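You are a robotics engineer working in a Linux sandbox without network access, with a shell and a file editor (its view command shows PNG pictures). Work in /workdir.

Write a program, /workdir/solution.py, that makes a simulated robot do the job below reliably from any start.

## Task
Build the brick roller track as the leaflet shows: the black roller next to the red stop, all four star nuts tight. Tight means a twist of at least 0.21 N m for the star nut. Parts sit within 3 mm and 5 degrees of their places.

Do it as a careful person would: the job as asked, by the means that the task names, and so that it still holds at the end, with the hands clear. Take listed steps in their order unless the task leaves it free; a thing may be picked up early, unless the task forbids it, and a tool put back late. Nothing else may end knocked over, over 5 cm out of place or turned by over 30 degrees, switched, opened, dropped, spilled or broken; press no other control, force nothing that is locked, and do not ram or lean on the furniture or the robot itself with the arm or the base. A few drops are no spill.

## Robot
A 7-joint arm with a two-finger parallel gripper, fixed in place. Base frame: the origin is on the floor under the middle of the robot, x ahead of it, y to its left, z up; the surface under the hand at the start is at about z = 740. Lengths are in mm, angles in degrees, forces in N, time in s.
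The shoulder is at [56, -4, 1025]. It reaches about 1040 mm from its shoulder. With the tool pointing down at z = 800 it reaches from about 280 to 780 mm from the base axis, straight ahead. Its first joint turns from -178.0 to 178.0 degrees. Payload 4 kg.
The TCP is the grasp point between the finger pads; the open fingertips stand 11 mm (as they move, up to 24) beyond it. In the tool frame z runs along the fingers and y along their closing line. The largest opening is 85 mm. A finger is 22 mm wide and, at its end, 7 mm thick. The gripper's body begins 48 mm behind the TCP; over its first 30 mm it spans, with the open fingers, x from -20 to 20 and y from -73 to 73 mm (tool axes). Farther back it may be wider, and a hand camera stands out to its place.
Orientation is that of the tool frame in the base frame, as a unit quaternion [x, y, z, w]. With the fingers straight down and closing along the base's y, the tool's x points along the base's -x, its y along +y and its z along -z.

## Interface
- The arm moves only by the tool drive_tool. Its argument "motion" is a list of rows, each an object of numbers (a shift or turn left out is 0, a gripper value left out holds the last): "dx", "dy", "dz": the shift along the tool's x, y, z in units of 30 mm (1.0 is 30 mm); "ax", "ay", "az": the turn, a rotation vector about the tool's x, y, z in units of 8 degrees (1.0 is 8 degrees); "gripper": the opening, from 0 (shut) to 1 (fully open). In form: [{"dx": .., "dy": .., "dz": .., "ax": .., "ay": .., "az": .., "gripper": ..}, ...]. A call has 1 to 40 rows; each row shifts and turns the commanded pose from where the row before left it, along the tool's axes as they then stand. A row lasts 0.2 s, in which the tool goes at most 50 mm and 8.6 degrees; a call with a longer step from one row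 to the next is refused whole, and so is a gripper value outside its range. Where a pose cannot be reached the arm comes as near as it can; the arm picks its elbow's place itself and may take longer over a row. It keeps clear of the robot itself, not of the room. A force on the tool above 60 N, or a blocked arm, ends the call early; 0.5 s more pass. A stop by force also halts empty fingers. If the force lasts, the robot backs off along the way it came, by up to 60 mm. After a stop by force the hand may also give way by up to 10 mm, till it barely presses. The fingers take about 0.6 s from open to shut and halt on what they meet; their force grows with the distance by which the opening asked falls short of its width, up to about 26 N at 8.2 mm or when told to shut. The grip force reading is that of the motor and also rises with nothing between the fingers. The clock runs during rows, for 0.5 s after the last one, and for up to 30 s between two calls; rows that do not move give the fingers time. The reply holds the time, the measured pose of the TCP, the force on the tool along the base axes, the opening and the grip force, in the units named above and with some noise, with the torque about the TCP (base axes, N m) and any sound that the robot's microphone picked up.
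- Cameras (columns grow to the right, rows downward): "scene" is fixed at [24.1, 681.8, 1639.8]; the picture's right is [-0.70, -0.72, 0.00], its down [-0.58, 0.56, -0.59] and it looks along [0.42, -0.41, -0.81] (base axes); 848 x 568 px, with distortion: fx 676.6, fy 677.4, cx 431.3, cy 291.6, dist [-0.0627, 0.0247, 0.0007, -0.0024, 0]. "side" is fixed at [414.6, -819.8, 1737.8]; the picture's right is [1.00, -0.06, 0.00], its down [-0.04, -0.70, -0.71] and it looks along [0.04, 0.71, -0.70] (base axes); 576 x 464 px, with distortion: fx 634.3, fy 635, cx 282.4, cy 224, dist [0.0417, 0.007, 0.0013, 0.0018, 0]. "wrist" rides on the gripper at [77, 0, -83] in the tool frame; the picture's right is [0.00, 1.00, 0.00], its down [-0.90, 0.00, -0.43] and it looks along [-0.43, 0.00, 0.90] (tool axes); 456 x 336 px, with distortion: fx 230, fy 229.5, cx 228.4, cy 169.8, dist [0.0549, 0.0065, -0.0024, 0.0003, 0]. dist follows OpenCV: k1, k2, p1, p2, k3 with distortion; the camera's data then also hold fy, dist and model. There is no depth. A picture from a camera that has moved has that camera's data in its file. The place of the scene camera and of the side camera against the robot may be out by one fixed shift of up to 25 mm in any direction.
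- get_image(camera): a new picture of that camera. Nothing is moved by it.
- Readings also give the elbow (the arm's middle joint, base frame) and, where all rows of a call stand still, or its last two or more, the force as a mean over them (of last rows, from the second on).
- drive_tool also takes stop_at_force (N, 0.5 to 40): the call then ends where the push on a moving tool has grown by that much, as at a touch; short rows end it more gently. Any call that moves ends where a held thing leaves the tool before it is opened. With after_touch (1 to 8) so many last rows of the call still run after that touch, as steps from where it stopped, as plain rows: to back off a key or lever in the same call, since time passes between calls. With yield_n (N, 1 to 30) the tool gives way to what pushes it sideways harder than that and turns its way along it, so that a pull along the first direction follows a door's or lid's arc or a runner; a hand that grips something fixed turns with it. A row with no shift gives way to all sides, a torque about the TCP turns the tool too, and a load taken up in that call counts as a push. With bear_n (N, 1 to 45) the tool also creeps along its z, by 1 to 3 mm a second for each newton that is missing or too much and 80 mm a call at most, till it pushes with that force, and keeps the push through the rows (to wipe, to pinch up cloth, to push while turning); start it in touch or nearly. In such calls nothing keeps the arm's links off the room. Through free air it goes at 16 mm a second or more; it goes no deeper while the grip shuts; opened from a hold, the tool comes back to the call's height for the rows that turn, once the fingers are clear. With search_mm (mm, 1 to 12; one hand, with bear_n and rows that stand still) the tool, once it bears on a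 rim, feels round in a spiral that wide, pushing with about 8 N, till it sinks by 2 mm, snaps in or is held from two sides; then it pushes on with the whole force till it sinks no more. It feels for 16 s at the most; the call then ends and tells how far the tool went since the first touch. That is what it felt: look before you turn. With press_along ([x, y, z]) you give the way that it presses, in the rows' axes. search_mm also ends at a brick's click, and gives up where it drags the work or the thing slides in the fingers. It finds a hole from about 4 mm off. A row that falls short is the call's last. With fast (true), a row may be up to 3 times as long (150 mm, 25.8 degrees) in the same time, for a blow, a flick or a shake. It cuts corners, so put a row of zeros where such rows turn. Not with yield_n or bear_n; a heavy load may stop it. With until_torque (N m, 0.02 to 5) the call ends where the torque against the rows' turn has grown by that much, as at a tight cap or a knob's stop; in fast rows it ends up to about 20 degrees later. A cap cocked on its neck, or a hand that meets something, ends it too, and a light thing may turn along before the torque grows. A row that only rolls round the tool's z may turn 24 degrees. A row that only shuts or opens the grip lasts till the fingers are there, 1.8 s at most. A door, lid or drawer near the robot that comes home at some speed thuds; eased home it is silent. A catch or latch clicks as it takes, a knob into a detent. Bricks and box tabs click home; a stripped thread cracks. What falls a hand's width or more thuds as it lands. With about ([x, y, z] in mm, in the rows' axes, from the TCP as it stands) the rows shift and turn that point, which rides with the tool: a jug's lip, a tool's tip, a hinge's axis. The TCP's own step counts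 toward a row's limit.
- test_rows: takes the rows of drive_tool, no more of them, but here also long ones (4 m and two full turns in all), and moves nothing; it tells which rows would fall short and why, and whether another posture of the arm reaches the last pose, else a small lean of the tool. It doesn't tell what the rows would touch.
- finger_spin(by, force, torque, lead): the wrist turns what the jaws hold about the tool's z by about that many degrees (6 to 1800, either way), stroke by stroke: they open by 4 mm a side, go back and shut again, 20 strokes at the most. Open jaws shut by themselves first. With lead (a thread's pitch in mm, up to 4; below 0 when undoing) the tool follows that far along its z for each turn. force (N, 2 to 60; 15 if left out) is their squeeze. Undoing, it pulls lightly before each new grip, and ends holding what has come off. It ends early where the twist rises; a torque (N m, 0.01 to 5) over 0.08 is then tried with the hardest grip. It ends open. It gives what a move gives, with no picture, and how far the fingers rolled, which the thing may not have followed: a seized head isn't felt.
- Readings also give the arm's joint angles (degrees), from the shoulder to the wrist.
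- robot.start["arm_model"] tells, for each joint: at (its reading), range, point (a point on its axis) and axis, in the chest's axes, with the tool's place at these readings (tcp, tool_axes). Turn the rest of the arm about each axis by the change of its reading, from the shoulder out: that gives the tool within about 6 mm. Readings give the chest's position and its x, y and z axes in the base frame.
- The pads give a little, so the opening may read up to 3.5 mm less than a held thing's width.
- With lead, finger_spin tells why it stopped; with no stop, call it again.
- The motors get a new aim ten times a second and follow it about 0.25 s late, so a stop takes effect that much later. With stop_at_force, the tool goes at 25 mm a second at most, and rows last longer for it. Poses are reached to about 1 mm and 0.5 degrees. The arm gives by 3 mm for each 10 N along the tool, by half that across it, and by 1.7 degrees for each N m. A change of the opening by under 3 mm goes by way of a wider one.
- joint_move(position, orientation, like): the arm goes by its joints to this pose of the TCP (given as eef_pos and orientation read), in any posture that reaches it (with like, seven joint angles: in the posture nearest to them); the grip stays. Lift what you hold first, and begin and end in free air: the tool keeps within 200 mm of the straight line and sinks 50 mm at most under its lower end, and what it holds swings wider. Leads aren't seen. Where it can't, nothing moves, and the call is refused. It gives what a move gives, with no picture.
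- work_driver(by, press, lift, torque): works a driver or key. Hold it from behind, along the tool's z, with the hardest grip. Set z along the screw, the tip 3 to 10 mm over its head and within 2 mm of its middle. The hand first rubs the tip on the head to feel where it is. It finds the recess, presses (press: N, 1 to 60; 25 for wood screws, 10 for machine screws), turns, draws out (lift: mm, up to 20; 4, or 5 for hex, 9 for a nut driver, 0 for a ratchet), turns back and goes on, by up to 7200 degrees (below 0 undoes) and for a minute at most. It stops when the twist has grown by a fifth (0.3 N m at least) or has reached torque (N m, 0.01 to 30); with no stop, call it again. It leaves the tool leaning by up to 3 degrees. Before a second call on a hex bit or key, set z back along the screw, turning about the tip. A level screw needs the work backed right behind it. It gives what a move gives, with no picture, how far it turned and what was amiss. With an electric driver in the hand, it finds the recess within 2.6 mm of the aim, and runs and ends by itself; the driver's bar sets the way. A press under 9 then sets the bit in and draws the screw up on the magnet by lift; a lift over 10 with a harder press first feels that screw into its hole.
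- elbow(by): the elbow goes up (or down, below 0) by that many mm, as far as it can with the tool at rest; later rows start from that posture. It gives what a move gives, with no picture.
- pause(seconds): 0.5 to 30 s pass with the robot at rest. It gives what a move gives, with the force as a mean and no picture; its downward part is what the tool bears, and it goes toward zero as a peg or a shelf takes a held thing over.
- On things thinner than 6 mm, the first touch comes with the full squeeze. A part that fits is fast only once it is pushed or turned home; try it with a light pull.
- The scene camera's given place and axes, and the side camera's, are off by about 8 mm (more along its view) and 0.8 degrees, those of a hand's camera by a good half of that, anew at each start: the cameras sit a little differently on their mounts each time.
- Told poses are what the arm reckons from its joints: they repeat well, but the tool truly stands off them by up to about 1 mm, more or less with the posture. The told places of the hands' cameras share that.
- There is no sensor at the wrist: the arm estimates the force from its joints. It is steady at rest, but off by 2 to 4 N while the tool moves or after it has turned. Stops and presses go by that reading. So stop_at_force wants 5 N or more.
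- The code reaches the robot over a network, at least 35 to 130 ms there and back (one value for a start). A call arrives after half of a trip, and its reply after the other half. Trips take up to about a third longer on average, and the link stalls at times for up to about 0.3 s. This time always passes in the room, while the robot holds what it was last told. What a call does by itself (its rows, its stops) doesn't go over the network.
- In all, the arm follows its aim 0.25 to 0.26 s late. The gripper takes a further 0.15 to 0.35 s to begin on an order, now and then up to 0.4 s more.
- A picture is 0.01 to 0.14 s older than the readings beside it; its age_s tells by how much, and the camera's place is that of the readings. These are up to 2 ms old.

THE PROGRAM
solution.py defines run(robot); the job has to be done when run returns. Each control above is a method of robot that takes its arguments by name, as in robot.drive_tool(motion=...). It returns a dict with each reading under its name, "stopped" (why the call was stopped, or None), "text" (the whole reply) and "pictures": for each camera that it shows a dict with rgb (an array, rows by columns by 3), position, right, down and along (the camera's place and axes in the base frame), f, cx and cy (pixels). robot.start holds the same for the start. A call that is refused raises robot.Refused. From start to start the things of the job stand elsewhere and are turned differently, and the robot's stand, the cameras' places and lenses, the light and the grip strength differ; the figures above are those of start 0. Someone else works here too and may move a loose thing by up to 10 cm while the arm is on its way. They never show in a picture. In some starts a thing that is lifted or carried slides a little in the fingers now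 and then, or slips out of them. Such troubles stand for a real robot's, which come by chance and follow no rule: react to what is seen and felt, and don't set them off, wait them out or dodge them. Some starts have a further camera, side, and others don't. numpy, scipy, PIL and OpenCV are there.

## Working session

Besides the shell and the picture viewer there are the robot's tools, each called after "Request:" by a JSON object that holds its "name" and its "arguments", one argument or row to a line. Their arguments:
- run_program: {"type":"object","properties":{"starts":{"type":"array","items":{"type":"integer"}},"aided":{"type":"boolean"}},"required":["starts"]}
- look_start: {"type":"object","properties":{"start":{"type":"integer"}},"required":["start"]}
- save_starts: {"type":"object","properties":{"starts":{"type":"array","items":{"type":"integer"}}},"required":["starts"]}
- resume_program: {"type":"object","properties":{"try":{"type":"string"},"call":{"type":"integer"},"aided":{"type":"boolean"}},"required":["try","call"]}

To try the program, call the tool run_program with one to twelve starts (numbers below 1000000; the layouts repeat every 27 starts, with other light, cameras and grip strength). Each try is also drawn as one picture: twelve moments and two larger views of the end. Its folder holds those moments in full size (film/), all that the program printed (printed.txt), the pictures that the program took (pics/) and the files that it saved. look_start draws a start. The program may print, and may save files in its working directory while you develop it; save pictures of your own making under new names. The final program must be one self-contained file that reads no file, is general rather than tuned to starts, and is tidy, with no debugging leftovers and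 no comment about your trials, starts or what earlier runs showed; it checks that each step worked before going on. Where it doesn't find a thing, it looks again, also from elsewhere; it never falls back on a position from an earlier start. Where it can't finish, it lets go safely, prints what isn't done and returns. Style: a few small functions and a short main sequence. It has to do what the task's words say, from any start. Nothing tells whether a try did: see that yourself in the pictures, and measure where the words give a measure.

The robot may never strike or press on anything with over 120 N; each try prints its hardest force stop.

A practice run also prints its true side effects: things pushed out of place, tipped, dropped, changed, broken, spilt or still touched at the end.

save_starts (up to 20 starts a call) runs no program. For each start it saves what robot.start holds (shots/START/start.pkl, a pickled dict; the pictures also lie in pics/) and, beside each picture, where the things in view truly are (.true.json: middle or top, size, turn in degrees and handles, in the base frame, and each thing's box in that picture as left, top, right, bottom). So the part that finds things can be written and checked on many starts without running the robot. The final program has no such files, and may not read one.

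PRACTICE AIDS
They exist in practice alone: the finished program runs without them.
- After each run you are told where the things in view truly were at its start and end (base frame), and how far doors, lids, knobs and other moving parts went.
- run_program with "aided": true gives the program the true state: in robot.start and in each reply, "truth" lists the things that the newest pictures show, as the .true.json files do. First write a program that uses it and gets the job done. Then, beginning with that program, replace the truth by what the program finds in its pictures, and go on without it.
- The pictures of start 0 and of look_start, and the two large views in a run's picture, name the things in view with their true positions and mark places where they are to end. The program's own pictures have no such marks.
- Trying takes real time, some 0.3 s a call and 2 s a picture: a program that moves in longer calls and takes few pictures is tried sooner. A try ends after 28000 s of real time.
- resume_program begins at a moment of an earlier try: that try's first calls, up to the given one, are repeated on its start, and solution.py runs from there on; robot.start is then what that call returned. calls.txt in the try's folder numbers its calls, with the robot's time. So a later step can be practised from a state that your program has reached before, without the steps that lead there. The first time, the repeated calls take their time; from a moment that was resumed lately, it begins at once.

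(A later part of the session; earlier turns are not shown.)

```bash
cd /workdir; cat src/p3_arm.py src/p4_plan.py
```

```text
# ------------------------------------------------------------------ the arm

SHOULDER = np.array([60.0, 0, 1025])
UPPER_ARM, FOREARM, HAND_LENGTH, REACH = 421, 314, 309.5, 729


def hand_at(at, yaw, tilt=0):
    """Fingers down; at yaw 0 the camera is on the -x side, and a positive tilt raises it."""
    return frame(at, (0, 0, yaw)) @ frame(turn=(0, 180 + tilt, 0))


def bearing(point):
    return np.degrees(np.arctan2(point[1] - SHOULDER[1], point[0] - SHOULDER[0]))


def wrist_of(hand):
    return hand[:3, 3] - HAND_LENGTH * hand[:3, 2]


def heading(hand):
    """The yaw of the closing line, counted so that turning to it never crosses the wrist's stop."""
    outward = bearing(wrist_of(hand))
    return outward + (np.degrees(np.arctan2(-hand[0, 1], hand[1, 1])) - outward) % 360 - 360


def roll_of(hand):
    """How far the wrist is rolled from where the camera faces outward."""
    return abs(heading(hand) + 180 - bearing(wrist_of(hand)))


def in_reach(hand, margin=0):
    """Whether the arm gets there with its elbow up and its wrist bent downward and in range."""
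    line = wrist_of(hand) - SHOULDER
    span = norm(line)
    if not 290 + margin < span < REACH - margin or norm(line[:2]) < 150:
        return False
    line /= span
    along = (span ** 2 + UPPER_ARM ** 2 - FOREARM ** 2) / (2 * span)
    forearm = unit((span - along) * line - np.sqrt(UPPER_ARM ** 2 - along ** 2) * unit(UP - line[2] * line))
    bend = np.degrees(np.arccos(forearm @ hand[:3, 2]))
    downward = np.cross(forearm, hand[:3, 2]) @ unit(np.cross(UP, line)) > margin / 40
    return downward and bend < 114 - margin and roll_of(hand) < 160 - 2 * margin


def path(start, goal, step=45, long_way=False):
    """Poses a row apart along the straight line; long_way turns the way the wrist's stop allows."""
    spin = heading(goal) - heading(start) if long_way else 0
    rest = twist(inv(frame(turn=(0, 0, spin)) @ start) @ goal)[3:]
    count = int(max(apart(start, goal) / step, (abs(spin) + norm(rest)) / 8)) + 1
    poses = []
    for k in np.arange(1, count + 1) / count:
        poses.append(frame(turn=(0, 0, spin * k)) @ start @ frame(turn=rest * k))
        poses[-1][:3, 3] = start[:3, 3] * (1 - k) + goal[:3, 3] * k
    return poses


def rows_for(start, moves):
    """The rows for these poses and openings of the fingers, and the pose at their end."""
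    rows = []
    for move in moves:
        if np.isscalar(move):
            rows.append({"gripper": min(move / OPEN, 1.0)})
        else:
            step = twist(inv(start) @ move) / (30, 30, 30, 8, 8, 8)
            rows.append(dict(zip(("dx", "dy", "dz", "ax", "ay", "az"), step.tolist())))
            start = move
    return rows, start


class Arm:
    """Moves by poses in the base frame. The aim is the pose last commanded; a load pushes the tool off it."""

    def __init__(self, robot):
        self.robot, self.reading = robot, robot.start
        self.camera = Camera(robot.start)
        self.aim = self.pose
        self.load = self.hold = None  # the thing in the hand, and its pose in the tool's frame

    @property
    def pose(self):
        return tool_pose(self.reading)

    @property
    def width(self):
        return self.reading["width"]

    def call(self, control, **arguments):
        try:
            return getattr(self.robot, control)(**arguments)
        except self.robot.Refused as refusal:
            raise Trouble(refusal) from None

    def can_follow(self, poses):
        rows, _ = rows_for(self.aim, poses[::-(len(poses) // 40 + 1)][::-1])
        return "would fall short" not in self.call("test_rows", motion=rows)

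    def follow(self, moves, opening=None, rest=0, **options):
        """Drives through poses and openings of the fingers; false where a stop that was asked for ended it."""
        moves = moves + moves[-1:] * rest
        for first in range(0, len(moves), 40):
            rows, aim = rows_for(self.aim, moves[first:first + 40])
            if opening is not None:
                rows[0]["gripper"] = min(opening / OPEN, 1.0)
            self.reading = self.call("drive_tool", motion=rows, **options)
            stopped, miss = self.reading["stopped"], twist(inv(aim) @ self.pose)
            if stopped or norm(miss[:3]) > 8 + norm(self.reading["wrist_force"]) or norm(miss[3:]) > 6:
                self.aim = self.pose
                if options and stopped and "left the tool" not in stopped:
                    return False
                raise Trouble(stopped or "the arm fell short of its way")
            self.aim = aim
        return True

    def go(self, goal, step=45, **options):
        return self.follow(path(self.aim, goal, step), **options)

    def rise(self, height, step=45, **options):
        return self.go(raised(self.aim, height), step, **options)

    def correct(self, goal, step=45, **options):
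        """Moves by as much as the tool is measured to be off the goal."""
        self.aim = self.pose
        return self.go(goal, step, rest=2, **options)

    def grip(self, opening):
        self.follow([opening])

    def look(self):
        picture = self.call("get_image", camera="wrist")["pictures"]["wrist"]
        return View(self.camera, picture, self.pose, min(self.width, OPEN), close=bool(self.load))

    def pose_at(self, angles):
        """The tool's pose at these joint angles."""
        start, model = self.robot.start, self.robot.start["arm_model"]
        pose = chest = frame(start["chest position"])
        for angle, at, point, axis in zip(angles, model["at"], model["point"], model["axis"]):
            pose = pose @ frame(point, np.multiply(axis, angle - at)) @ frame(np.negative(point))
        return pose @ inv(chest) @ tool_pose(start)

    def move_joints(self, angles):
        """Goes by the joints to these angles, unless the arm finds no way there."""
        pose = self.pose_at(angles)
        with suppress(self.robot.Refused):
            self.reading = self.robot.joint_move(position=pose[:3, 3].tolist(), like=angles.tolist(),
                                                 orientation=Rotation.from_matrix(pose[:3, :3]).as_quat().tolist())
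            self.aim = self.pose
            if self.reading["stopped"]:
                raise Trouble(self.reading["stopped"])

    def points(self, opening=0):
        """Points on the hand and its load, in the tool's frame."""
        points = hand_points(round(min(OPEN, max(self.width, opening))))
        return np.vstack([points, apply(self.hold, self.load.kind.points)]) if self.load else points

# ------------------------------------------------------------------ the bench and ways across it

class Bench:
    """All that is known to stand on the table."""

    def __init__(self, bed, top, room):
        self.bed, self.top, self.room = bed, top, room
        self.loose, self.seated, self.rack = [], [], []
        self.cleared = []  # the neighbours that were moved aside for the part in hand
        self.setbacks = 0  # of the step in hand

    def whim(self):
        """A chance cost, so that a choice that keeps failing is not made again and again."""
        return 10 * max(0, self.setbacks - 1) * random()

    @property
    def track(self):
        return [self.bed, *self.seated]

    def parts(self, without=None):
        return solids_of(thing for thing in self.track + self.loose if thing is not without)

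    def obstacles(self, without=None):
        return [self.top, *self.room, *self.rack, *self.parts(without)]


def hand_clearance(hand, opening, solids):
    return clearance(solids, apply(hand, hand_points(round(opening))))


def drawn_in(hand, radius=REACH, always=False):
    """The pose moved level till it is in reach and the wrist no farther out than this, or always just so far."""
    x, y, z = wrist_of(hand) - SHOULDER
    out, radius = np.array([x, y, 0]), min(radius, np.sqrt((REACH - 2) ** 2 - z ** 2))
    return frame(unit(out) * radius - out) @ hand if always or norm(out) > radius else hand


def routes(start, goal, solids, points):
    """Ways up, across and down on which these points of hand and load stay clear, over the studs if they can."""
    room = min(12, *(clearance(solids, apply(pose, points)) - 1 for pose in (start, goal)))
    for level, radius in product((860, 900, 950, 1010, 1060, 825, 790, 0), (None, 560, 440)):
        first, last = (drawn_in(raised(pose, max(0, level - apply(pose, points)[:, 2].min())))
                       for pose in (start, goal))
        stops = [first, last, goal]
        if radius:
            inner = path(drawn_in(first, radius), drawn_in(last, radius), long_way=True)
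            stops[1:1] = drawn_in(first, radius), drawn_in(inner[len(inner) // 2], radius, always=True), inner[-1]
        onward = [pose for a, b in zip(stops, stops[1:]) for pose in path(a, b, long_way=True)]
        poses = path(start, first) + onward
        if all(in_reach(pose) for pose in onward) and all(
                clearance(solids, apply(pose, points)) > room
                for a, b in zip([start, *poses], poses) for pose in path(a, b, 20)):
            yield [b for a, b in zip([start, *poses], poses) if not np.allclose(a, b)] or [goal]


def unwind(arm, solids):
    """Lifts the hand and takes the arm by its joints into the posture of rest, on a clear one of a few ways."""
    with suppress(Trouble):
        arm.go(drawn_in(raised(arm.aim, max(0, 1050 - arm.aim[2, 3]))))
    now, points = np.array(arm.reading["joint angles"]), arm.points()
    rest = np.array([np.clip(bearing(wrist_of(arm.pose)), -20, 50), 20, 0, 90, 0, 60, 0])

    def way(leading, step):
        stops = now, np.where(np.isin(range(1, 8), leading), rest, now), rest
        return [angles for a, b in zip(stops, stops[1:])
                for angles in np.linspace(a, b, int(np.ceil(np.abs(b - a).max() / step)) + 1)[1:]]

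    leading = max(([], [5, 6, 7], [4, 5, 6], [1, 2, 3, 4], [2, 4], [2]), key=lambda joints: min(
        [15] + [clearance(solids, apply(arm.pose_at(angles), points)) for angles in way(joints, 5)]))
    for angles in way(leading, 40):
        arm.move_joints(angles)


def travel(arm, bench, goal, opening=None, onward=()):
    """Takes the hand and its load to the goal by a clear way, into a posture from which it reaches the onward poses."""
    solids, points = bench.obstacles(arm.load), arm.points(opening or 0)
    for unwound in (False, True):
        if unwound:
            unwind(arm, solids)
        arm.aim = arm.pose
        for poses in islice(routes(arm.aim, goal, solids, points), 8):
            if arm.can_follow([*poses, *onward]):
                return arm.follow(poses, opening, rest=2)
    raise Trouble("no clear way for the hand")


# ------------------------------------------------------------------ choosing a grasp

# The hand's pose in the part's frame; a swing is a turn that closing gives the part, and a rough grasp may turn it any way.
Grasp = namedtuple("Grasp", "cost hand width swing rough", defaults=(0, False))
QUARTER_TURNS = Rotation.create_group("O").as_matrix()
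PLAY = 12  # how much wider than a part the fingers open


def turned(rotation):
    pose = np.eye(4)
    pose[:3, :3] = rotation
    return pose


def grip_frames(thing, up):
    """Frames in the part with z toward "up" and y along a possible closing line, with its size in them."""
    kind = thing.kind
    if kind in (SPACER, NUT) and abs(up[2]) > 0.7:
        flip = frame(turn=(0 if up[2] > 0 else 180, 0, 0))
        return [(flip @ frame(turn=(0, 0, yaw)), kind.size) for yaw in range(0, 360, 15)]
    best = max(rotation[:, 2] @ up for rotation in QUARTER_TURNS)
    frames = [(turned(r), np.abs(r.T @ kind.size)) for r in QUARTER_TURNS if r[:, 2] @ up > best - 1e-6]
    return [(pose, size) for pose, size in frames if size[1] < OPEN - PLAY]


def grasps(thing, up, tilts, swings=(0,)):
    """Grasps from the side "up", with the pads low on the part."""
    found = []
    for (pose, (length, width, height)), tilt in product(grip_frames(thing, up), tilts):
        sin, cos = np.sin(np.radians(abs(tilt))), np.cos(np.radians(tilt))
        deepest = 15 if thing.kind is NUT else min(height - 2, 24)
        for shift, depth in product((0, 8, -8, 16, -16, 24) if length > 40 else (0, 4), (deepest, deepest - 4)):
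            centre = (-shift, 0, height / 2 - depth + 10 * cos + 11 * sin)
            hand = pose @ hand_at(centre, 0, tilt) @ frame((0, 0, 10 - fingertip(width)))
            x, _, z = apply(inv(hand) @ pose, (15 - length / 2, 0, height / 2))
            blind = x - 77 > 0.12 * (z + 83)  # the camera would not see the far hole
            cost = (abs(tilt - 10) / 2 + abs(shift) * (0.7 if length > 40 else 8) - 3 * depth
                    + blind * (5 if thing.kind is PLATE else 22))
            found += [Grasp(cost + 3 * abs(swing), hand, width, swing) for swing in swings if depth > 6]
    return sorted(found, key=lambda grasp: grasp.cost)


def rough_grasps(thing):
    """Grasps round a small part from any side, however it lies."""
    size = norm(thing.kind.size[1:])
    return [Grasp(tilt, inv(thing.pose) @ hand_at(thing.pose[:3, 3] + 6 * UP, yaw, tilt) @ frame((0, 0, 8 - fingertip(size))),
                  size, rough=True) for tilt, yaw in product(range(10, 66, 10), range(0, 360, 20))]


def on_end(thing):
    return abs(thing.pose[2, 0]) > 0.7 and thing.kind.size[0] > 40


def hand_for(thing, grasp):
    """The hand's pose and opening for taking the thing where it lies."""
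    swung = frame(turn=(0, 0, grasp.swing)) @ thing.pose
    swung[:3, 3] = thing.pose[:3, 3]
    return swung @ grasp.hand, grasp.width + PLAY + abs(grasp.swing) + 24 * on_end(thing)


def hand_fits(hand, opening, solids, lift, room):
    """Whether the hand can come straight down to this pose from that height."""
    return (hand[2, 2] < -0.4 and in_reach(hand, 4) and in_reach(raised(hand, lift), 2)
            and all(hand_clearance(raised(hand, h), opening, solids) > room for h in (0, 12, lift / 2, lift)))


def headroom(kind, pose):
    """How far the hand has to rise from a part in this pose to be clear of it."""
    return max(LOOK, (kind.points @ pose[2, :3]).max() + 50)


def strain(hand):
    """The cost of a pose for the wrist."""
    return (roll_of(hand) / 45) ** 2 + 130 * max(0, hand[2, 2] + 0.7)


def plan(bench, thing, options, goals, lift):
    """The best of these grasps with which the thing can be taken and put at one of the goals, and that goal."""
    others = bench.obstacles(thing)
    options = sorted(options, key=lambda grasp: grasp.cost + strain(hand_for(thing, grasp)[0]) + bench.whim())
    for room, grasp in product((1.5, 0.2), options):
        hand, opening = hand_for(thing, grasp)
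        if hand_fits(hand, opening, others + thing.solids * (not grasp.swing), headroom(thing.kind, thing.pose), room) and (
                not grasp.swing or clearance(others[1:], apply(hand @ inv(grasp.hand), thing.kind.points)) > 3):
            for goal in sorted(goals, key=lambda goal: roll_of(goal @ grasp.hand) > 110):
                if hand_fits(goal @ grasp.hand, grasp.width + 8, others, lift, room):
                    return grasp, goal
    return None


def alike(kind, pose):
    """The poses in which a part of this kind sits just as in the given one."""
    spins = range(0, 360, 20 if kind in (SPACER, NUT) else 180)
    rolls = (0, 10, -10, 20, -20, 30, -30) if kind is ROLLER else (0,) if kind in (PLATE, NUT) else (0, 180)
    return [pose @ frame(turn=(0, 0, spin)) @ frame(turn=(roll, 0, 0)) for roll in rolls for spin in spins]


def tops(thing):
    """The directions in the thing that may point up in the track, and do not point down now if there is a choice."""
    return [UP] if thing.kind in (PLATE, NUT) else [top for top in (UP, -UP) if top @ thing.pose[2, :3] > -0.3]


def upright_grasps(thing, tilts=range(0, 66, 5), swings=(0,)):
    """The grasps with which the thing can be set down the right way up."""
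    return sorted((grasp for top in tops(thing) for grasp in grasps(thing, top, tilts, swings)), key=lambda grasp: grasp.cost)


def on_the_table(bench, points, margin=25):
    return (np.abs(points - bench.top.pose[:3, 3]) < bench.top.half - margin)[:, :2].all()


def place_cost(bench, pose, room):
    """Roomy places within easy reach are the best."""
    return abs(norm(pose[:2, 3] - SHOULDER[:2]) - 520) / 10 - room + bench.whim()


def free_places(bench, thing, ups):
    """Poses for the thing on the bare table, with one of these of its directions up; the best first."""
    others, found = bench.obstacles(thing)[1:], []
    for up, radius, angle, yaw in product(ups, range(360, 721, 40), range(-66, 76, 7), range(10, 360, 20)):
        pose = lying(thing.kind, up, SHOULDER[:2] + polar(radius, angle), angle + yaw)
        placed = apply(pose, thing.kind.points[::5])
        if on_the_table(bench, placed) and (room := clearance(others, placed)) > 12:
            found.append((place_cost(bench, pose, room), pose))
    return [pose for _, pose in sorted(found, key=lambda entry: entry[0])]


def is_handy(bench, thing, pose, options):
    """Whether one of these grasps would fit if the thing lay there."""
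    solids = bench.obstacles(thing) + moved(pose, thing.kind.solids)
    return any(hand_fits(pose @ grasp.hand, grasp.width + PLAY, solids, headroom(thing.kind, pose), 1.5)
               for grasp in options)


def handy_places(bench, thing, ups, options):
    return list(islice((pose for pose in free_places(bench, thing, ups) if is_handy(bench, thing, pose, options[:12])), 150))


def nearest_axis(direction):
    return max(np.vstack([np.eye(3), -np.eye(3)]), key=lambda axis: axis @ direction)


def moves_toward_upright(bench, thing):
    """Sets of grasps, places and the height to clear there that would make the thing easier to take, the best first.

    A plate or stop that has fallen over is stood on its end. A spacer or nut is turned toward upright
    as far as the hand can, and tips over when it is let go. Failing that, a part is laid where there is room.
    """
    kind, up, top = thing.kind, thing.pose[2, :3], tops(thing)[0]
    face, options = nearest_axis(up), grasps(thing, up, range(-15, 66, 5))
    if up @ top > (0.7 if kind in (KEEPER, RAIL) else 0.3) or on_end(thing):
        swings = range(-40, 41, 8) if kind.size[0] > 90 and up @ top > 0.9 else (0,)
        yield upright_grasps(thing, swings=swings), handy_places(bench, thing, tops(thing), upright_grasps(thing, [10])), 30
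    elif kind.size[0] > 40:
        if kind in (PLATE, STOP):
            stands = handy_places(bench, thing, [ALONG, -ALONG], upright_grasps(thing, [45]))
            yield grasps(thing, up, range(35, 56, 5)), stands, kind.size[0] / 2 + 50
        yield options, handy_places(bench, thing, [face], grasps(thing, face, [45])), 30
    else:
        side, lean = nearest_axis(up * (1, 1, 0)), np.degrees(np.arccos(max(up @ top, -1)))
        for turn, drop in ((100, 0), (85, 0), (70, 0), (70, 10), (55, 15)):
            if turn < lean + 10:
                places = free_places(bench, thing, [polar(1, lean - turn) @ (top, side)])[:90]
                yield options, [raised(place, drop) for place in places], 30
    if kind.size[0] < 40:
        yield rough_grasps(thing), [raised(place, 4) for place in free_places(bench, thing, [up])[:90]], 30


def way_to_tip(bench, thing):
    """For a bar that lies on its narrow side on the table: a grasp, and a pose for it aside and higher up."""
    if thing.kind in (KEEPER, RAIL) and abs(thing.pose[2, 1]) > 0.9 and thing.pose[2, 3] < TABLE + 16:
        ends = [raised(thing.pose @ frame(24 * side * UP), 7) for side in (1, -1)]
        return plan(bench, thing, grasps(thing, thing.pose[2, :3], range(0, 46, 5)), ends, 30)
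    return None


def better_place(bench, thing):
    """A grasp and a place on the table from where the thing is easier to take, or None."""
    return next(filter(None, (plan(bench, thing, *move) for move in moves_toward_upright(bench, thing))), None)


def ways_out(bench, thing):
    """The level shifts by which the thing can be drawn without meeting anything, the best first."""
    others, points, found = bench.obstacles(thing)[1:], apply(thing.pose, thing.kind.points), []
    least = min(clearance(others, points), 3) - 1
    for length, angle in product((15,) if can_roll(thing) else (25, 50, 80), range(0, 360, 20)):
        way = np.r_[polar(length, angle), 0]
        rooms = [clearance(others, points + share * way) for share in np.linspace(0.2, 1, 5)]
        if min(rooms) > least and on_the_table(bench, points + way):
            found.append((place_cost(bench, frame(way) @ thing.pose, rooms[-1]), way))
    return [way for _, way in sorted(found, key=lambda entry: entry[0]) if not on_end(thing)]


def way_to_drag(bench, thing, ways):
    """A pose of the shut hand on top of the thing, and its way for the first of these shifts that it can make."""
    others, half = bench.obstacles(thing), thing.kind.size[0] / 2
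    for way in ways:
        way = way * (2 if can_roll(thing) else 1)
        for tilt, along, yaw in product(range(0, 61, 15), (0, 0.4 * half, -0.4 * half), range(0, 360, 30)):
            spot = apply(thing.pose, ALONG * along)
            top = next(h for h in range(60, -1, -1) if clearance(thing.solids, (spot + h * UP)[None]) < 1)
            hand = hand_at(spot + (top + 11 * np.sin(np.radians(tilt))) * UP, yaw, tilt) @ frame((0, 0, -fingertip(0)))
            if roll_of(hand) < 110 and all(hand_fits(frame(share * way) @ hand, 0, others, 40, 2) for share in (0, 0.5, 1)):
                return hand, way
    return None
```

```bash
cd /workdir; cat src/p5_work.py
```

```text
# ------------------------------------------------------------------ looking round

LOOK = 85  # height of the close look over a grasp
SURVEY = [(420, 10, angle) for angle in (-25, 3, 31, 59)] + [(600, 38, angle) for angle in (62, 44, 20, -2, -24)]


def survey(arm, solids, attempt):
    """Pictures of the whole table from above all that stands on it; each attempt takes them from elsewhere."""
    views, aside = [], (0, 11, -11)[attempt % 3]
    unwind(arm, solids)
    for radius, tilt, angle in SURVEY:
        pose = hand_at((*(SHOULDER[:2] + polar(radius, angle + aside)), 1080), angle + aside - 180, tilt)
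        arm.follow(path(arm.aim, pose, long_way=True), OPEN, rest=2)
        views.append(arm.look())
    return views


def look_from(arm, bench, poses):
    """Pictures from the first five of the poses that the hand can get to."""
    views = []
    for pose in poses:
        if len(views) < 5 and in_reach(pose, 2) and hand_clearance(pose, OPEN, bench.obstacles()) > 8:
            travel(arm, bench, pose, OPEN)
            views.append(arm.look())
    return views


def round_the_bed(arm, bench):
    stands = (((30, -40, 200), 0, 30), ((60, -70, 170), 0, 40), ((0, -110, 220), -90, 25),
              ((0, -80, 210), -90, 5), ((-30, -50, 200), -180, 30))
    return look_from(arm, bench, [bench.bed.pose @ hand_at(*stand) for stand in stands])


def round_a_plate(arm, bench):
    """Close pictures of the nearer side plate, with the hand turned to four sides."""
    spots = [apply(thing.pose, (x, 0, 55)) for thing in bench.loose if thing.kind is PLATE for x in (-78, 0, 78)]
    at = min(spots, key=lambda point: abs(norm(point - SHOULDER) - 580), default=apply(bench.bed.pose, (0, 0, 130)))
    return look_from(arm, bench, [hand_at(at, bearing(at) - yaw) for yaw in (45, 135, 225, 315)])


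def round_a_thing(arm, bench, thing):
    """Close pictures of the thing from several sides."""
    at = thing.pose[:3, 3] + UP * (35 + thing.kind.size[0] / 3)
    stands = ((110, 5), (135, 45), (180, 55), (180, 25), (225, 45), (250, 5), (200, 38), (160, 38), (180, 44))
    return look_from(arm, bench, [hand_at(at, bearing(at) - yaw, tilt) @ frame((0, 0, -50)) for yaw, tilt in stands])


def nearest(views, thing, count=4):
    """The views that show the thing best."""
    points = corners(thing.solids[0])[None]
    return sorted(views, key=lambda v: -sample(v.clear, v.pixels(points)).mean() / apart(v.pose, thing.pose))[:count]


def open_table(bench):
    """Which cells of the map are on the table and not behind the leaflet."""
    points = np.dstack([GRID, np.full(GRID.shape[:2], TABLE)])
    leaflet = bench.room[0]
    behind = Solid(leaflet.pose @ frame((200, 0, 0)), leaflet.half + (200, 0, 100), 0)
    return (distance(bench.top, points - 20 * UP) < 0) & (distance(behind, points) > 0)


def is_new(bench, thing):
    return clearance(bench.parts() + bench.room, thing.pose[None, :3, 3]) > 3


def rests(bench, thing, leeway):
    """Whether a new thing could lie there: on something, and neither in the table nor in another part."""
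    points, body = apply(thing.pose, thing.kind.points), skin(thing.solids[:1], 8)
    return (on_the_table(bench, thing.pose[None, :3, 3], 12) and points[:, 2].min() > TABLE - leeway
            and clearance(bench.obstacles(), points) < leeway and clearance(bench.parts() + bench.room, body) > -leeway
            and is_new(bench, thing))


def missing(bench):
    return [kind for kind in KINDS for _ in range(kind.count - sum(t.kind is kind for t in bench.loose + bench.seated))]


def brightness(views, thing):
    points = apply(thing.pose, [[(x, y, 14) for x in range(-40, 41, 10)] for y in (-6, 0, 6)])
    return np.mean(np.concatenate([sample(v.colour("light"), v.pixels(points))[sample(v.clear, v.pixels(points)) > 0.9]
                                   for v in views]))


def mark_black(views, bench):
    """Once all rollers are found and none is known to be the black one, it is the darkest."""
    if ROLLER not in missing(bench) and not any(thing.black for thing in bench.loose + bench.seated):
        rollers = [thing for thing in bench.loose if thing.kind is ROLLER]
        min(rollers, key=lambda roller: brightness(views, roller)).black = True


def take_stock(views, bench):
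    """Finds the parts that stand upright on the table or in the rack."""
    for kind in KINDS:
        for score, thing in candidates(views, kind, open_table(bench), lift=3 * (kind is ROLLER)):
            if score < 0.4 or kind not in missing(bench):
                break
            if is_new(bench, thing) and (fit_nut if kind is NUT else fit)(nearest(views, thing), thing) > 0.5:
                bench.loose.append(thing)
    mark_black(views, bench)


def guesses(views, bench, kind):
    """Where a lost part of this kind may be: where its shade shows on the table or higher up, or on its seats."""
    ups = kind.ups[:2] if kind in (PLATE, STOP) else [UP]
    shades = {KEEPER: ["white"], ROLLER: ["white", "black"], NUT: ["black"]}.get(kind, [kind.colour])
    lifts = (20, 45, 80) if kind.size[0] > 40 else (8, 48, 58, 92)
    for (colour, lift), up in product([("other" if kind is NUT else kind.colour, 0), *product(shades, lifts)], ups):
        things = (thing for _, thing in candidates(views, kind, open_table(bench), up, lift, colour)
                  if is_new(bench, thing) and (kind.size[0] > 40 or rests(bench, thing, 7)))
        yield from islice(things, kind.count + 2)
    yield from (Thing(kind, bench.bed.pose @ seat) for seat in SEATS[kind])


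def likeness(views, bench, thing):
    """Fits a lost part and tells how sure that is; the track's nooks look much like small parts."""
    thing.astray = True
    agreement = fit_lie(views, thing, bench.parts())
    in_a_nook = thing.kind.size[0] < 40 and clearance(solids_of(bench.track), thing.pose[None, :3, 3]) < 22
    return agreement - in_a_nook * max(0.05, 0.2 - 0.02 * bench.setbacks)


def sightings(views, bench, kind):
    """What may be a lost part of this kind, in any lie; the likeliest first."""
    found, tried = [], []
    for thing in guesses(views, bench, kind):
        agreement = is_new(bench, thing) and likeness(nearest(views, thing), bench, thing)
        if agreement > 0.4 and rests(bench, thing, 6):
            found.append((agreement, thing))
    for _, thing in sorted(found, key=lambda entry: -entry[0]):
        if is_new(bench, thing) and all(apart(thing.pose, pose) > 20 for pose in tried):
            tried.append(thing.pose)
            yield thing


def examine(arm, bench, thing, views=()):
    """Finds from close by how a loose thing lies, and forgets it if it is not there."""
    views = round_a_thing(arm, bench, thing) + nearest(views, thing, 2)
    bench.loose.remove(thing)
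    if views and likeness(views, bench, thing) > 0.53 and rests(bench, thing, 4.5):
        bench.loose.append(thing)


def find_parts(arm, bench, views):
    """Keeps the loose parts that still lie where they first did, and searches for the others."""
    for thing in list(bench.loose):
        seen = replace(thing)
        agreement = fit(nearest(views, seen), seen, others=bench.parts(thing))
        if thing.astray or agreement < 0.45 or apart(seen.pose, thing.pose) > 4:
            bench.loose.remove(thing)
    for kind in dict.fromkeys(missing(bench)):
        for thing in islice(sightings(views, bench, kind), 3 + missing(bench).count(kind)):
            bench.loose.append(thing)
            examine(arm, bench, thing, views)
            if kind not in missing(bench):
                break
    mark_black(views, bench)


def find_bed(views):
    """The bed as the survey shows it, with its pins to the right."""
    for _, bed in candidates(views, BED):
        if bed.pose[1, 0] > 0:
            bed.pose = bed.pose @ frame(turn=(0, 0, 180))
        fit(views, bed, reaches=(8, 6, 4))
        return bed
    raise Trouble("the track bed was not found")


def move_track(bench, pose):
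    shift(bench.track, pose @ inv(bench.bed.pose))


def locate_bed(arm, bench, views=()):
    """Measures the bed from several sides, and takes along what sits on it."""
    bed = Thing(BED, bench.bed.pose)
    views = [*views, *round_the_bed(arm, bench)]
    if fit(views, bed, LEVEL, (8, 6, 4, 3, 2, 2, 2), bench.parts(bench.bed)) < 0.6:
        raise Trouble("the track bed is not where it was seen")
    move_track(bench, bed.pose)
    return views


def look_again(arm, bench):
    views = survey(arm, bench.obstacles(), bench.setbacks - 1)
    if fit(views, Thing(BED, bench.bed.pose), reaches=(8, 6, 4, 2), others=bench.parts(bench.bed)) < 0.4:
        move_track(bench, find_bed(views).pose)
    find_parts(arm, bench, locate_bed(arm, bench, views))


def explore(arm, attempt):
    """Finds the bed, the room and the parts, and corrects the camera's seat on them."""
    views = survey(arm, (), attempt)
    arm.camera.learn_wood(views)
    bed = find_bed(views)
    bench = Bench(bed, *find_room(views, bed))
    views += round_the_bed(arm, bench)
    calibrate(views, [bed])
    bench.top, bench.room = find_room(views, bed)
    take_stock(views, bench)
    if missing(bench):
        views += survey(arm, bench.obstacles(), attempt + 1)
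        take_stock(views, bench)
    rollers = [thing.pose[:2, 3] for thing in bench.loose if thing.kind is ROLLER]
    if not rollers:
        raise Trouble("the rollers were not found")
    x, y = np.median(rollers, 0)
    bench.rack = [box((x, y, TABLE), (128, 260, 6))] + [box((x + side, y, TABLE + 10), (8, 260, 20)) for side in (60, -60)]
    views += round_a_plate(arm, bench)
    calibrate(views, [bed] + [thing for thing in bench.loose if thing.kind is not ROLLER])
    return bench


# ------------------------------------------------------------------ taking and placing

def look_closely(arm, bench, thing, reaches, leeway):
    """Corrects where the thing lies from one picture; trouble if it is not about there, lengthwise too."""
    view, seen, others = arm.look(), replace(thing), bench.parts(thing)
    length = thing.pose[:3, 0] if thing.kind.size[0] > 40 and not on_end(thing) else ALONG
    slope = frame(thing.pose[:3, 3], unit(np.cross(length, UP)) * np.degrees(np.arcsin(length[2])))
    agreement = fit([view], seen, reaches=reaches, others=others, pivot=slope)
    edges = edges_found(view, seen, edges_in_sight(view, seen, others), 2)
    at_the_ends = np.abs(apply(inv(seen.pose), edges[:, :3])[:, 0]) > thing.kind.size[0] / 2 - 25
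    crosswise = edges[at_the_ends & (np.abs(unit(edges[:, 3:6]) @ seen.pose[:3, 0]) > 0.5), 6]
    jump = norm(apply(seen.pose, thing.kind.ends) - apply(thing.pose, thing.kind.ends), axis=1).max()
    overshot = len(crosswise) > 5 and np.mean(np.abs(crosswise) < 1.2) < 0.15 and not on_end(thing)
    if agreement < (0.3 if thing.astray else 0.45) or jump > leeway or overshot:
        raise Trouble(f"the {thing.kind.name} is not where it was seen")
    thing.pose = seen.pose


def reach_for(arm, bench, thing, grasp):
    """Brings the open fingers round the thing."""
    hand, opening = hand_for(thing, grasp)
    travel(arm, bench, raised(hand, LOOK), opening, [hand])
    look_closely(arm, bench, thing, (10, 6, 4, 3, 2), 12)
    arm.correct(raised(hand_for(thing, grasp)[0], 30))
    look_closely(arm, bench, thing, (6, 4, 3, 2), 3.5)
    if not arm.correct(hand_for(thing, grasp)[0], 15, stop_at_force=12):
        raise Trouble(f"the fingers met something over the {thing.kind.name}")
    look_closely(arm, bench, thing, (4, 3, 2), 3.5)


def pick(arm, bench, thing, grasp):
    """Takes the thing into the hand."""
    reach_for(arm, bench, thing, grasp)
    arm.grip(0)
    if arm.width < 10 if grasp.rough else abs(arm.width - grasp.width + 1) > 3:
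        raise Trouble(f"the {thing.kind.name} is not between the fingers")
    arm.load, arm.hold = thing, inv(grasp.hand)
    if not grasp.swing:
        arm.hold[[0, 2], 3] = (inv(arm.pose) @ thing.pose)[[0, 2], 3]
    arm.rise(40, 15, rest=2)
    see_hold(arm)


def see_hold(arm):
    """Looks whether the load has slid or swung between the pads, and returns the picture."""
    view, kind, pads = arm.look(), arm.load.kind, frame((0, 0, fingertip(arm.width) - 10))
    if kind is not ROLLER:
        kept, seen = Thing(kind, arm.pose @ arm.hold), Thing(kind, arm.pose @ arm.hold)
        as_kept = fit([view], kept, (0.3, 0.5, 0.5, 0, 0.3, 0.3), (4, 2, 2), pivot=arm.pose @ pads)
        if fit([view], seen, (1, 0.5, 3, 0, 2, 0.3), (10, 6, 4, 2, 2), pivot=arm.pose @ pads) > max(0.4, as_kept + 0.15):
            change = twist(inv(arm.pose @ pads) @ seen.pose @ inv(arm.hold) @ pads) * (1, 0, 1, 0, 1, 0)
            arm.hold = pads @ frame(change[:3], change[3:]) @ inv(pads) @ arm.hold
    arm.load.pose = arm.pose @ arm.hold
    return view


def load_offsets(arm, goal):
    """How far the two ends of the load are from where they would be at the goal."""
    return apply(arm.pose @ arm.hold, arm.load.kind.ends) - apply(goal, arm.load.kind.ends)


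def entry_height(kind, seat):
    """How far over its seat a part is just clear of the studs, pins or slots that take it."""
    if kind is STOP:
        return 20
    if kind is ROLLER:
        return 14
    return STUD_TOP - seat[2, 3] + kind.size[2] / 2


def check_track(view, bench):
    """Trouble if the picture shows neither the bed nor a plate where it is thought to be."""
    offsets = [edges_found(view, part, edges_in_sight(view, part, bench.parts(part)), 3)[:, 6]
               for part in bench.track if part.kind in (BED, PLATE)]
    if max((np.mean(np.abs(found) < 2.5) for found in offsets if len(found) > 30), default=1) < 0.2:
        raise Trouble("the track bed is not where it was seen")


def line_up(arm, goal):
    """Brings the load to the goal."""
    see_hold(arm)
    for _ in range(5):
        if norm(load_offsets(arm, goal) * (1, 1, 0.4), axis=1).max() < 0.7:
            break
        arm.correct(goal @ inv(arm.hold))


def enter(arm, bench, seat):
    """Lowers the load a little way onto its studs or pins or into its slots, till both ends have gone in.

    Where it stands on them instead, it is lifted and tried a little to the side.
    Returns by how much the touch showed it to hang lower in the fingers than was seen.
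    """
    entry, goal, slid = entry_height(arm.load.kind, seat), bench.bed.pose @ seat, 0
    for x, y in ((0, 0), (1.8, 0), (-1.8, 0), (0, 1.8), (0, -1.8), *polar(2.8, np.arange(45, 360, 90)), (0, 0)):
        line_up(arm, raised(goal @ frame((x, y, 0)), entry + slid + 5))
        above = arm.aim
        arm.rise(-5 - min(8, entry + 1), 4, rest=2, stop_at_force=12)
        check_track(see_hold(arm), bench)
        early = load_offsets(arm, goal)[:, 2] - entry
        if early.max() - slid < -min(4, entry / 2):
            return slid
        arm.go(raised(above, max(0, early.min() - slid)), 4, rest=2)
        slid = np.clip(early.min(), slid, 12)
    raise Trouble(f"the {arm.load.kind.name} does not go onto its seat")


def press_home(arm, bench, seat):
    """Lowers the load till it rests, and checks that this is on its seat; if not, it is left on its studs."""
    goal, kind = bench.bed.pose @ seat, arm.load.kind
    for _ in range(3):
        arm.rise(-load_offsets(arm, goal)[:, 2].mean() - 3, 15, rest=2, stop_at_force=15)
        if norm(load_offsets(arm, goal).mean(0)) < 5:
            return
        arm.go(arm.pose, rest=2)
        see_hold(arm)
    let_go(arm, entry_height(kind, seat) + 20)
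    raise Trouble(f"the {kind.name} does not go down")


def draw_bed_forward(arm, bench):
    """Slides the bed by the plate in the hand away from the leaflet, as far as the rack and the parts allow."""
    around = bench.rack + solids_of(thing for thing in bench.loose if thing is not arm.load)
    points = skin(bench.bed.solids[:1], 5)
    way = next((d for d in range(30) if clearance(around, points - (d + 1, 0, 0)) < 4), 30)
    start = arm.pose[:3, 3]
    for _ in range(3):
        left = way - (start - arm.pose[:3, 3])[0]
        if left > 1.5 and norm(arm.reading["wrist_force"]) < 30:
            arm.go(frame((-left, 0, 0)) @ arm.aim, 4, rest=2)
    shift(bench.track, frame((arm.pose[:3, 3] - start) * (1, 1, 0)))


def let_go(arm, lift):
    """Opens the fingers a little and lifts the hand as far as it goes."""
    arm.go(arm.pose)
    arm.grip(arm.width + 8)
    arm.load = None
    with suppress(Trouble):
        arm.rise(lift, rest=2)


def set_down(arm, bench, place):
    """Puts the load on the table."""
    thing = arm.load
    travel(arm, bench, raised(place, 25) @ inv(arm.hold), onward=[place @ inv(arm.hold)])
    see_hold(arm)
    arm.correct(raised(place, 10) @ inv(arm.hold), 15)
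    arm.rise(-12, 4, rest=2, stop_at_force=10)
    thing.pose = frame(load_offsets(arm, place).mean(0) * (1, 1, 0)) @ place
    let_go(arm, headroom(thing.kind, place))


def shift_to(arm, bench, thing, grasp, place):
    pick(arm, bench, thing, grasp)
    set_down(arm, bench, place)
    if grasp.rough or np.abs(place[2, :3]).max() < 0.999:
        examine(arm, bench, thing)


def tip_over(arm, bench, thing, grasp, end):
    """Tips a bar onto its broad side, with one pad that pushes its upper edge aside and up."""
    way = (end - thing.pose)[:3, 3]
    reach_for(arm, bench, thing, grasp)
    arm.rise(thing.pose[2, 3] + 2 - apply(arm.pose, (0, 0, fingertip(arm.width)))[2])
    arm.go(frame(way) @ arm.aim, 3, rest=2, stop_at_force=12)
    arm.rise(40, 15, rest=2)
    shift([thing], frame(way * (0.5, 0.5, 0)))
    examine(arm, bench, thing)


def drag(arm, bench, thing, hand, way):
    """Sets the shut fingertips on the thing and draws it along the table."""
    travel(arm, bench, raised(hand, 25), 0, [hand, frame(way) @ hand])
    arm.rise(-32, 4, rest=2, stop_at_force=8)
    pressed = raised(arm.pose, -4)
    arm.aim = arm.pose
    arm.follow([pressed, *path(pressed, frame(way) @ pressed, 5)], rest=3, stop_at_force=35)
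    shift([thing], frame((arm.pose - pressed)[:3, 3] * (1, 1, 0) / (2 if can_roll(thing) else 1)))
    arm.go(arm.pose, rest=2)
    arm.rise(40, 10, rest=2)
    examine(arm, bench, thing)


def rearrange(arm, bench, thing):
    """Moves the thing to where it is easier to take, or else clears a neighbour out of the way."""
    if found := way_to_tip(bench, thing):
        return tip_over(arm, bench, thing, *found)
    if found := better_place(bench, thing):
        return shift_to(arm, bench, thing, *found)
    ways = ways_out(bench, thing)
    if found := way_to_drag(bench, thing, (way for way in ways if is_handy(
            bench, thing, frame(way) @ thing.pose, grasps(thing, thing.pose[2, :3], (10, 45))[::5]))):
        return drag(arm, bench, thing, *found)
    points = apply(thing.pose, thing.kind.points)
    gaps = {other: distance(other.solids[0], points).min() for other in bench.loose
            if other is not thing and other.kind is not ROLLER and other not in bench.cleared}
    for other in sorted(gaps, key=gaps.get):
        if found := gaps[other] < 120 and better_place(bench, other):
            bench.cleared.append(other)
            return shift_to(arm, bench, other, *found)
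    if found := way_to_drag(bench, thing, ways):
        return drag(arm, bench, thing, *found)
    raise Trouble(f"the {thing.kind.name} cannot be taken where it lies")


def fetch(arm, bench, kind, black, seat):
    """Takes up a part so that it can go onto the seat, and returns the seat as it will sit on it."""
    bench.cleared = []
    for _ in range(10):
        things = sorted((t for t in bench.loose if t.kind is kind and t.black == black),
                        key=lambda t: apart(t.pose, bench.bed.pose @ seat))
        if not things:
            raise Trouble(f"no {kind.name} was found")
        things = [thing for thing in things if thing.astray] or things
        for thing in things:
            found = plan(bench, thing, upright_grasps(thing), alike(kind, bench.bed.pose @ seat),
                         entry_height(kind, seat) + 12)
            if found:
                pick(arm, bench, thing, found[0])
                return inv(bench.bed.pose) @ found[1]
        rearrange(arm, bench, things[0])
    raise Trouble(f"the {kind.name} cannot be brought to its seat")


def count_seated(bench, thing, seat):
    thing.pose = bench.bed.pose @ seat
    bench.loose.remove(thing)
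    bench.seated.append(thing)


def mount(arm, bench, kind, seat, black=False):
    """Puts a part of this kind onto the seat, unless one has dropped onto it."""
    for thing in bench.loose:
        if thing.kind is kind and thing.black == black and apart(thing.pose, bench.bed.pose @ seat) < 3.5:
            return count_seated(bench, thing, seat)
    seat = fetch(arm, bench, kind, black, seat)
    lift, hand = entry_height(kind, seat) + 12, bench.bed.pose @ seat @ inv(arm.hold)
    travel(arm, bench, raised(hand, lift), onward=[hand])
    press_home(arm, bench, raised(seat, enter(arm, bench, seat)))
    if not bench.seated:
        draw_bed_forward(arm, bench)
    count_seated(bench, arm.load, seat)
    let_go(arm, max(lift, 60))
```

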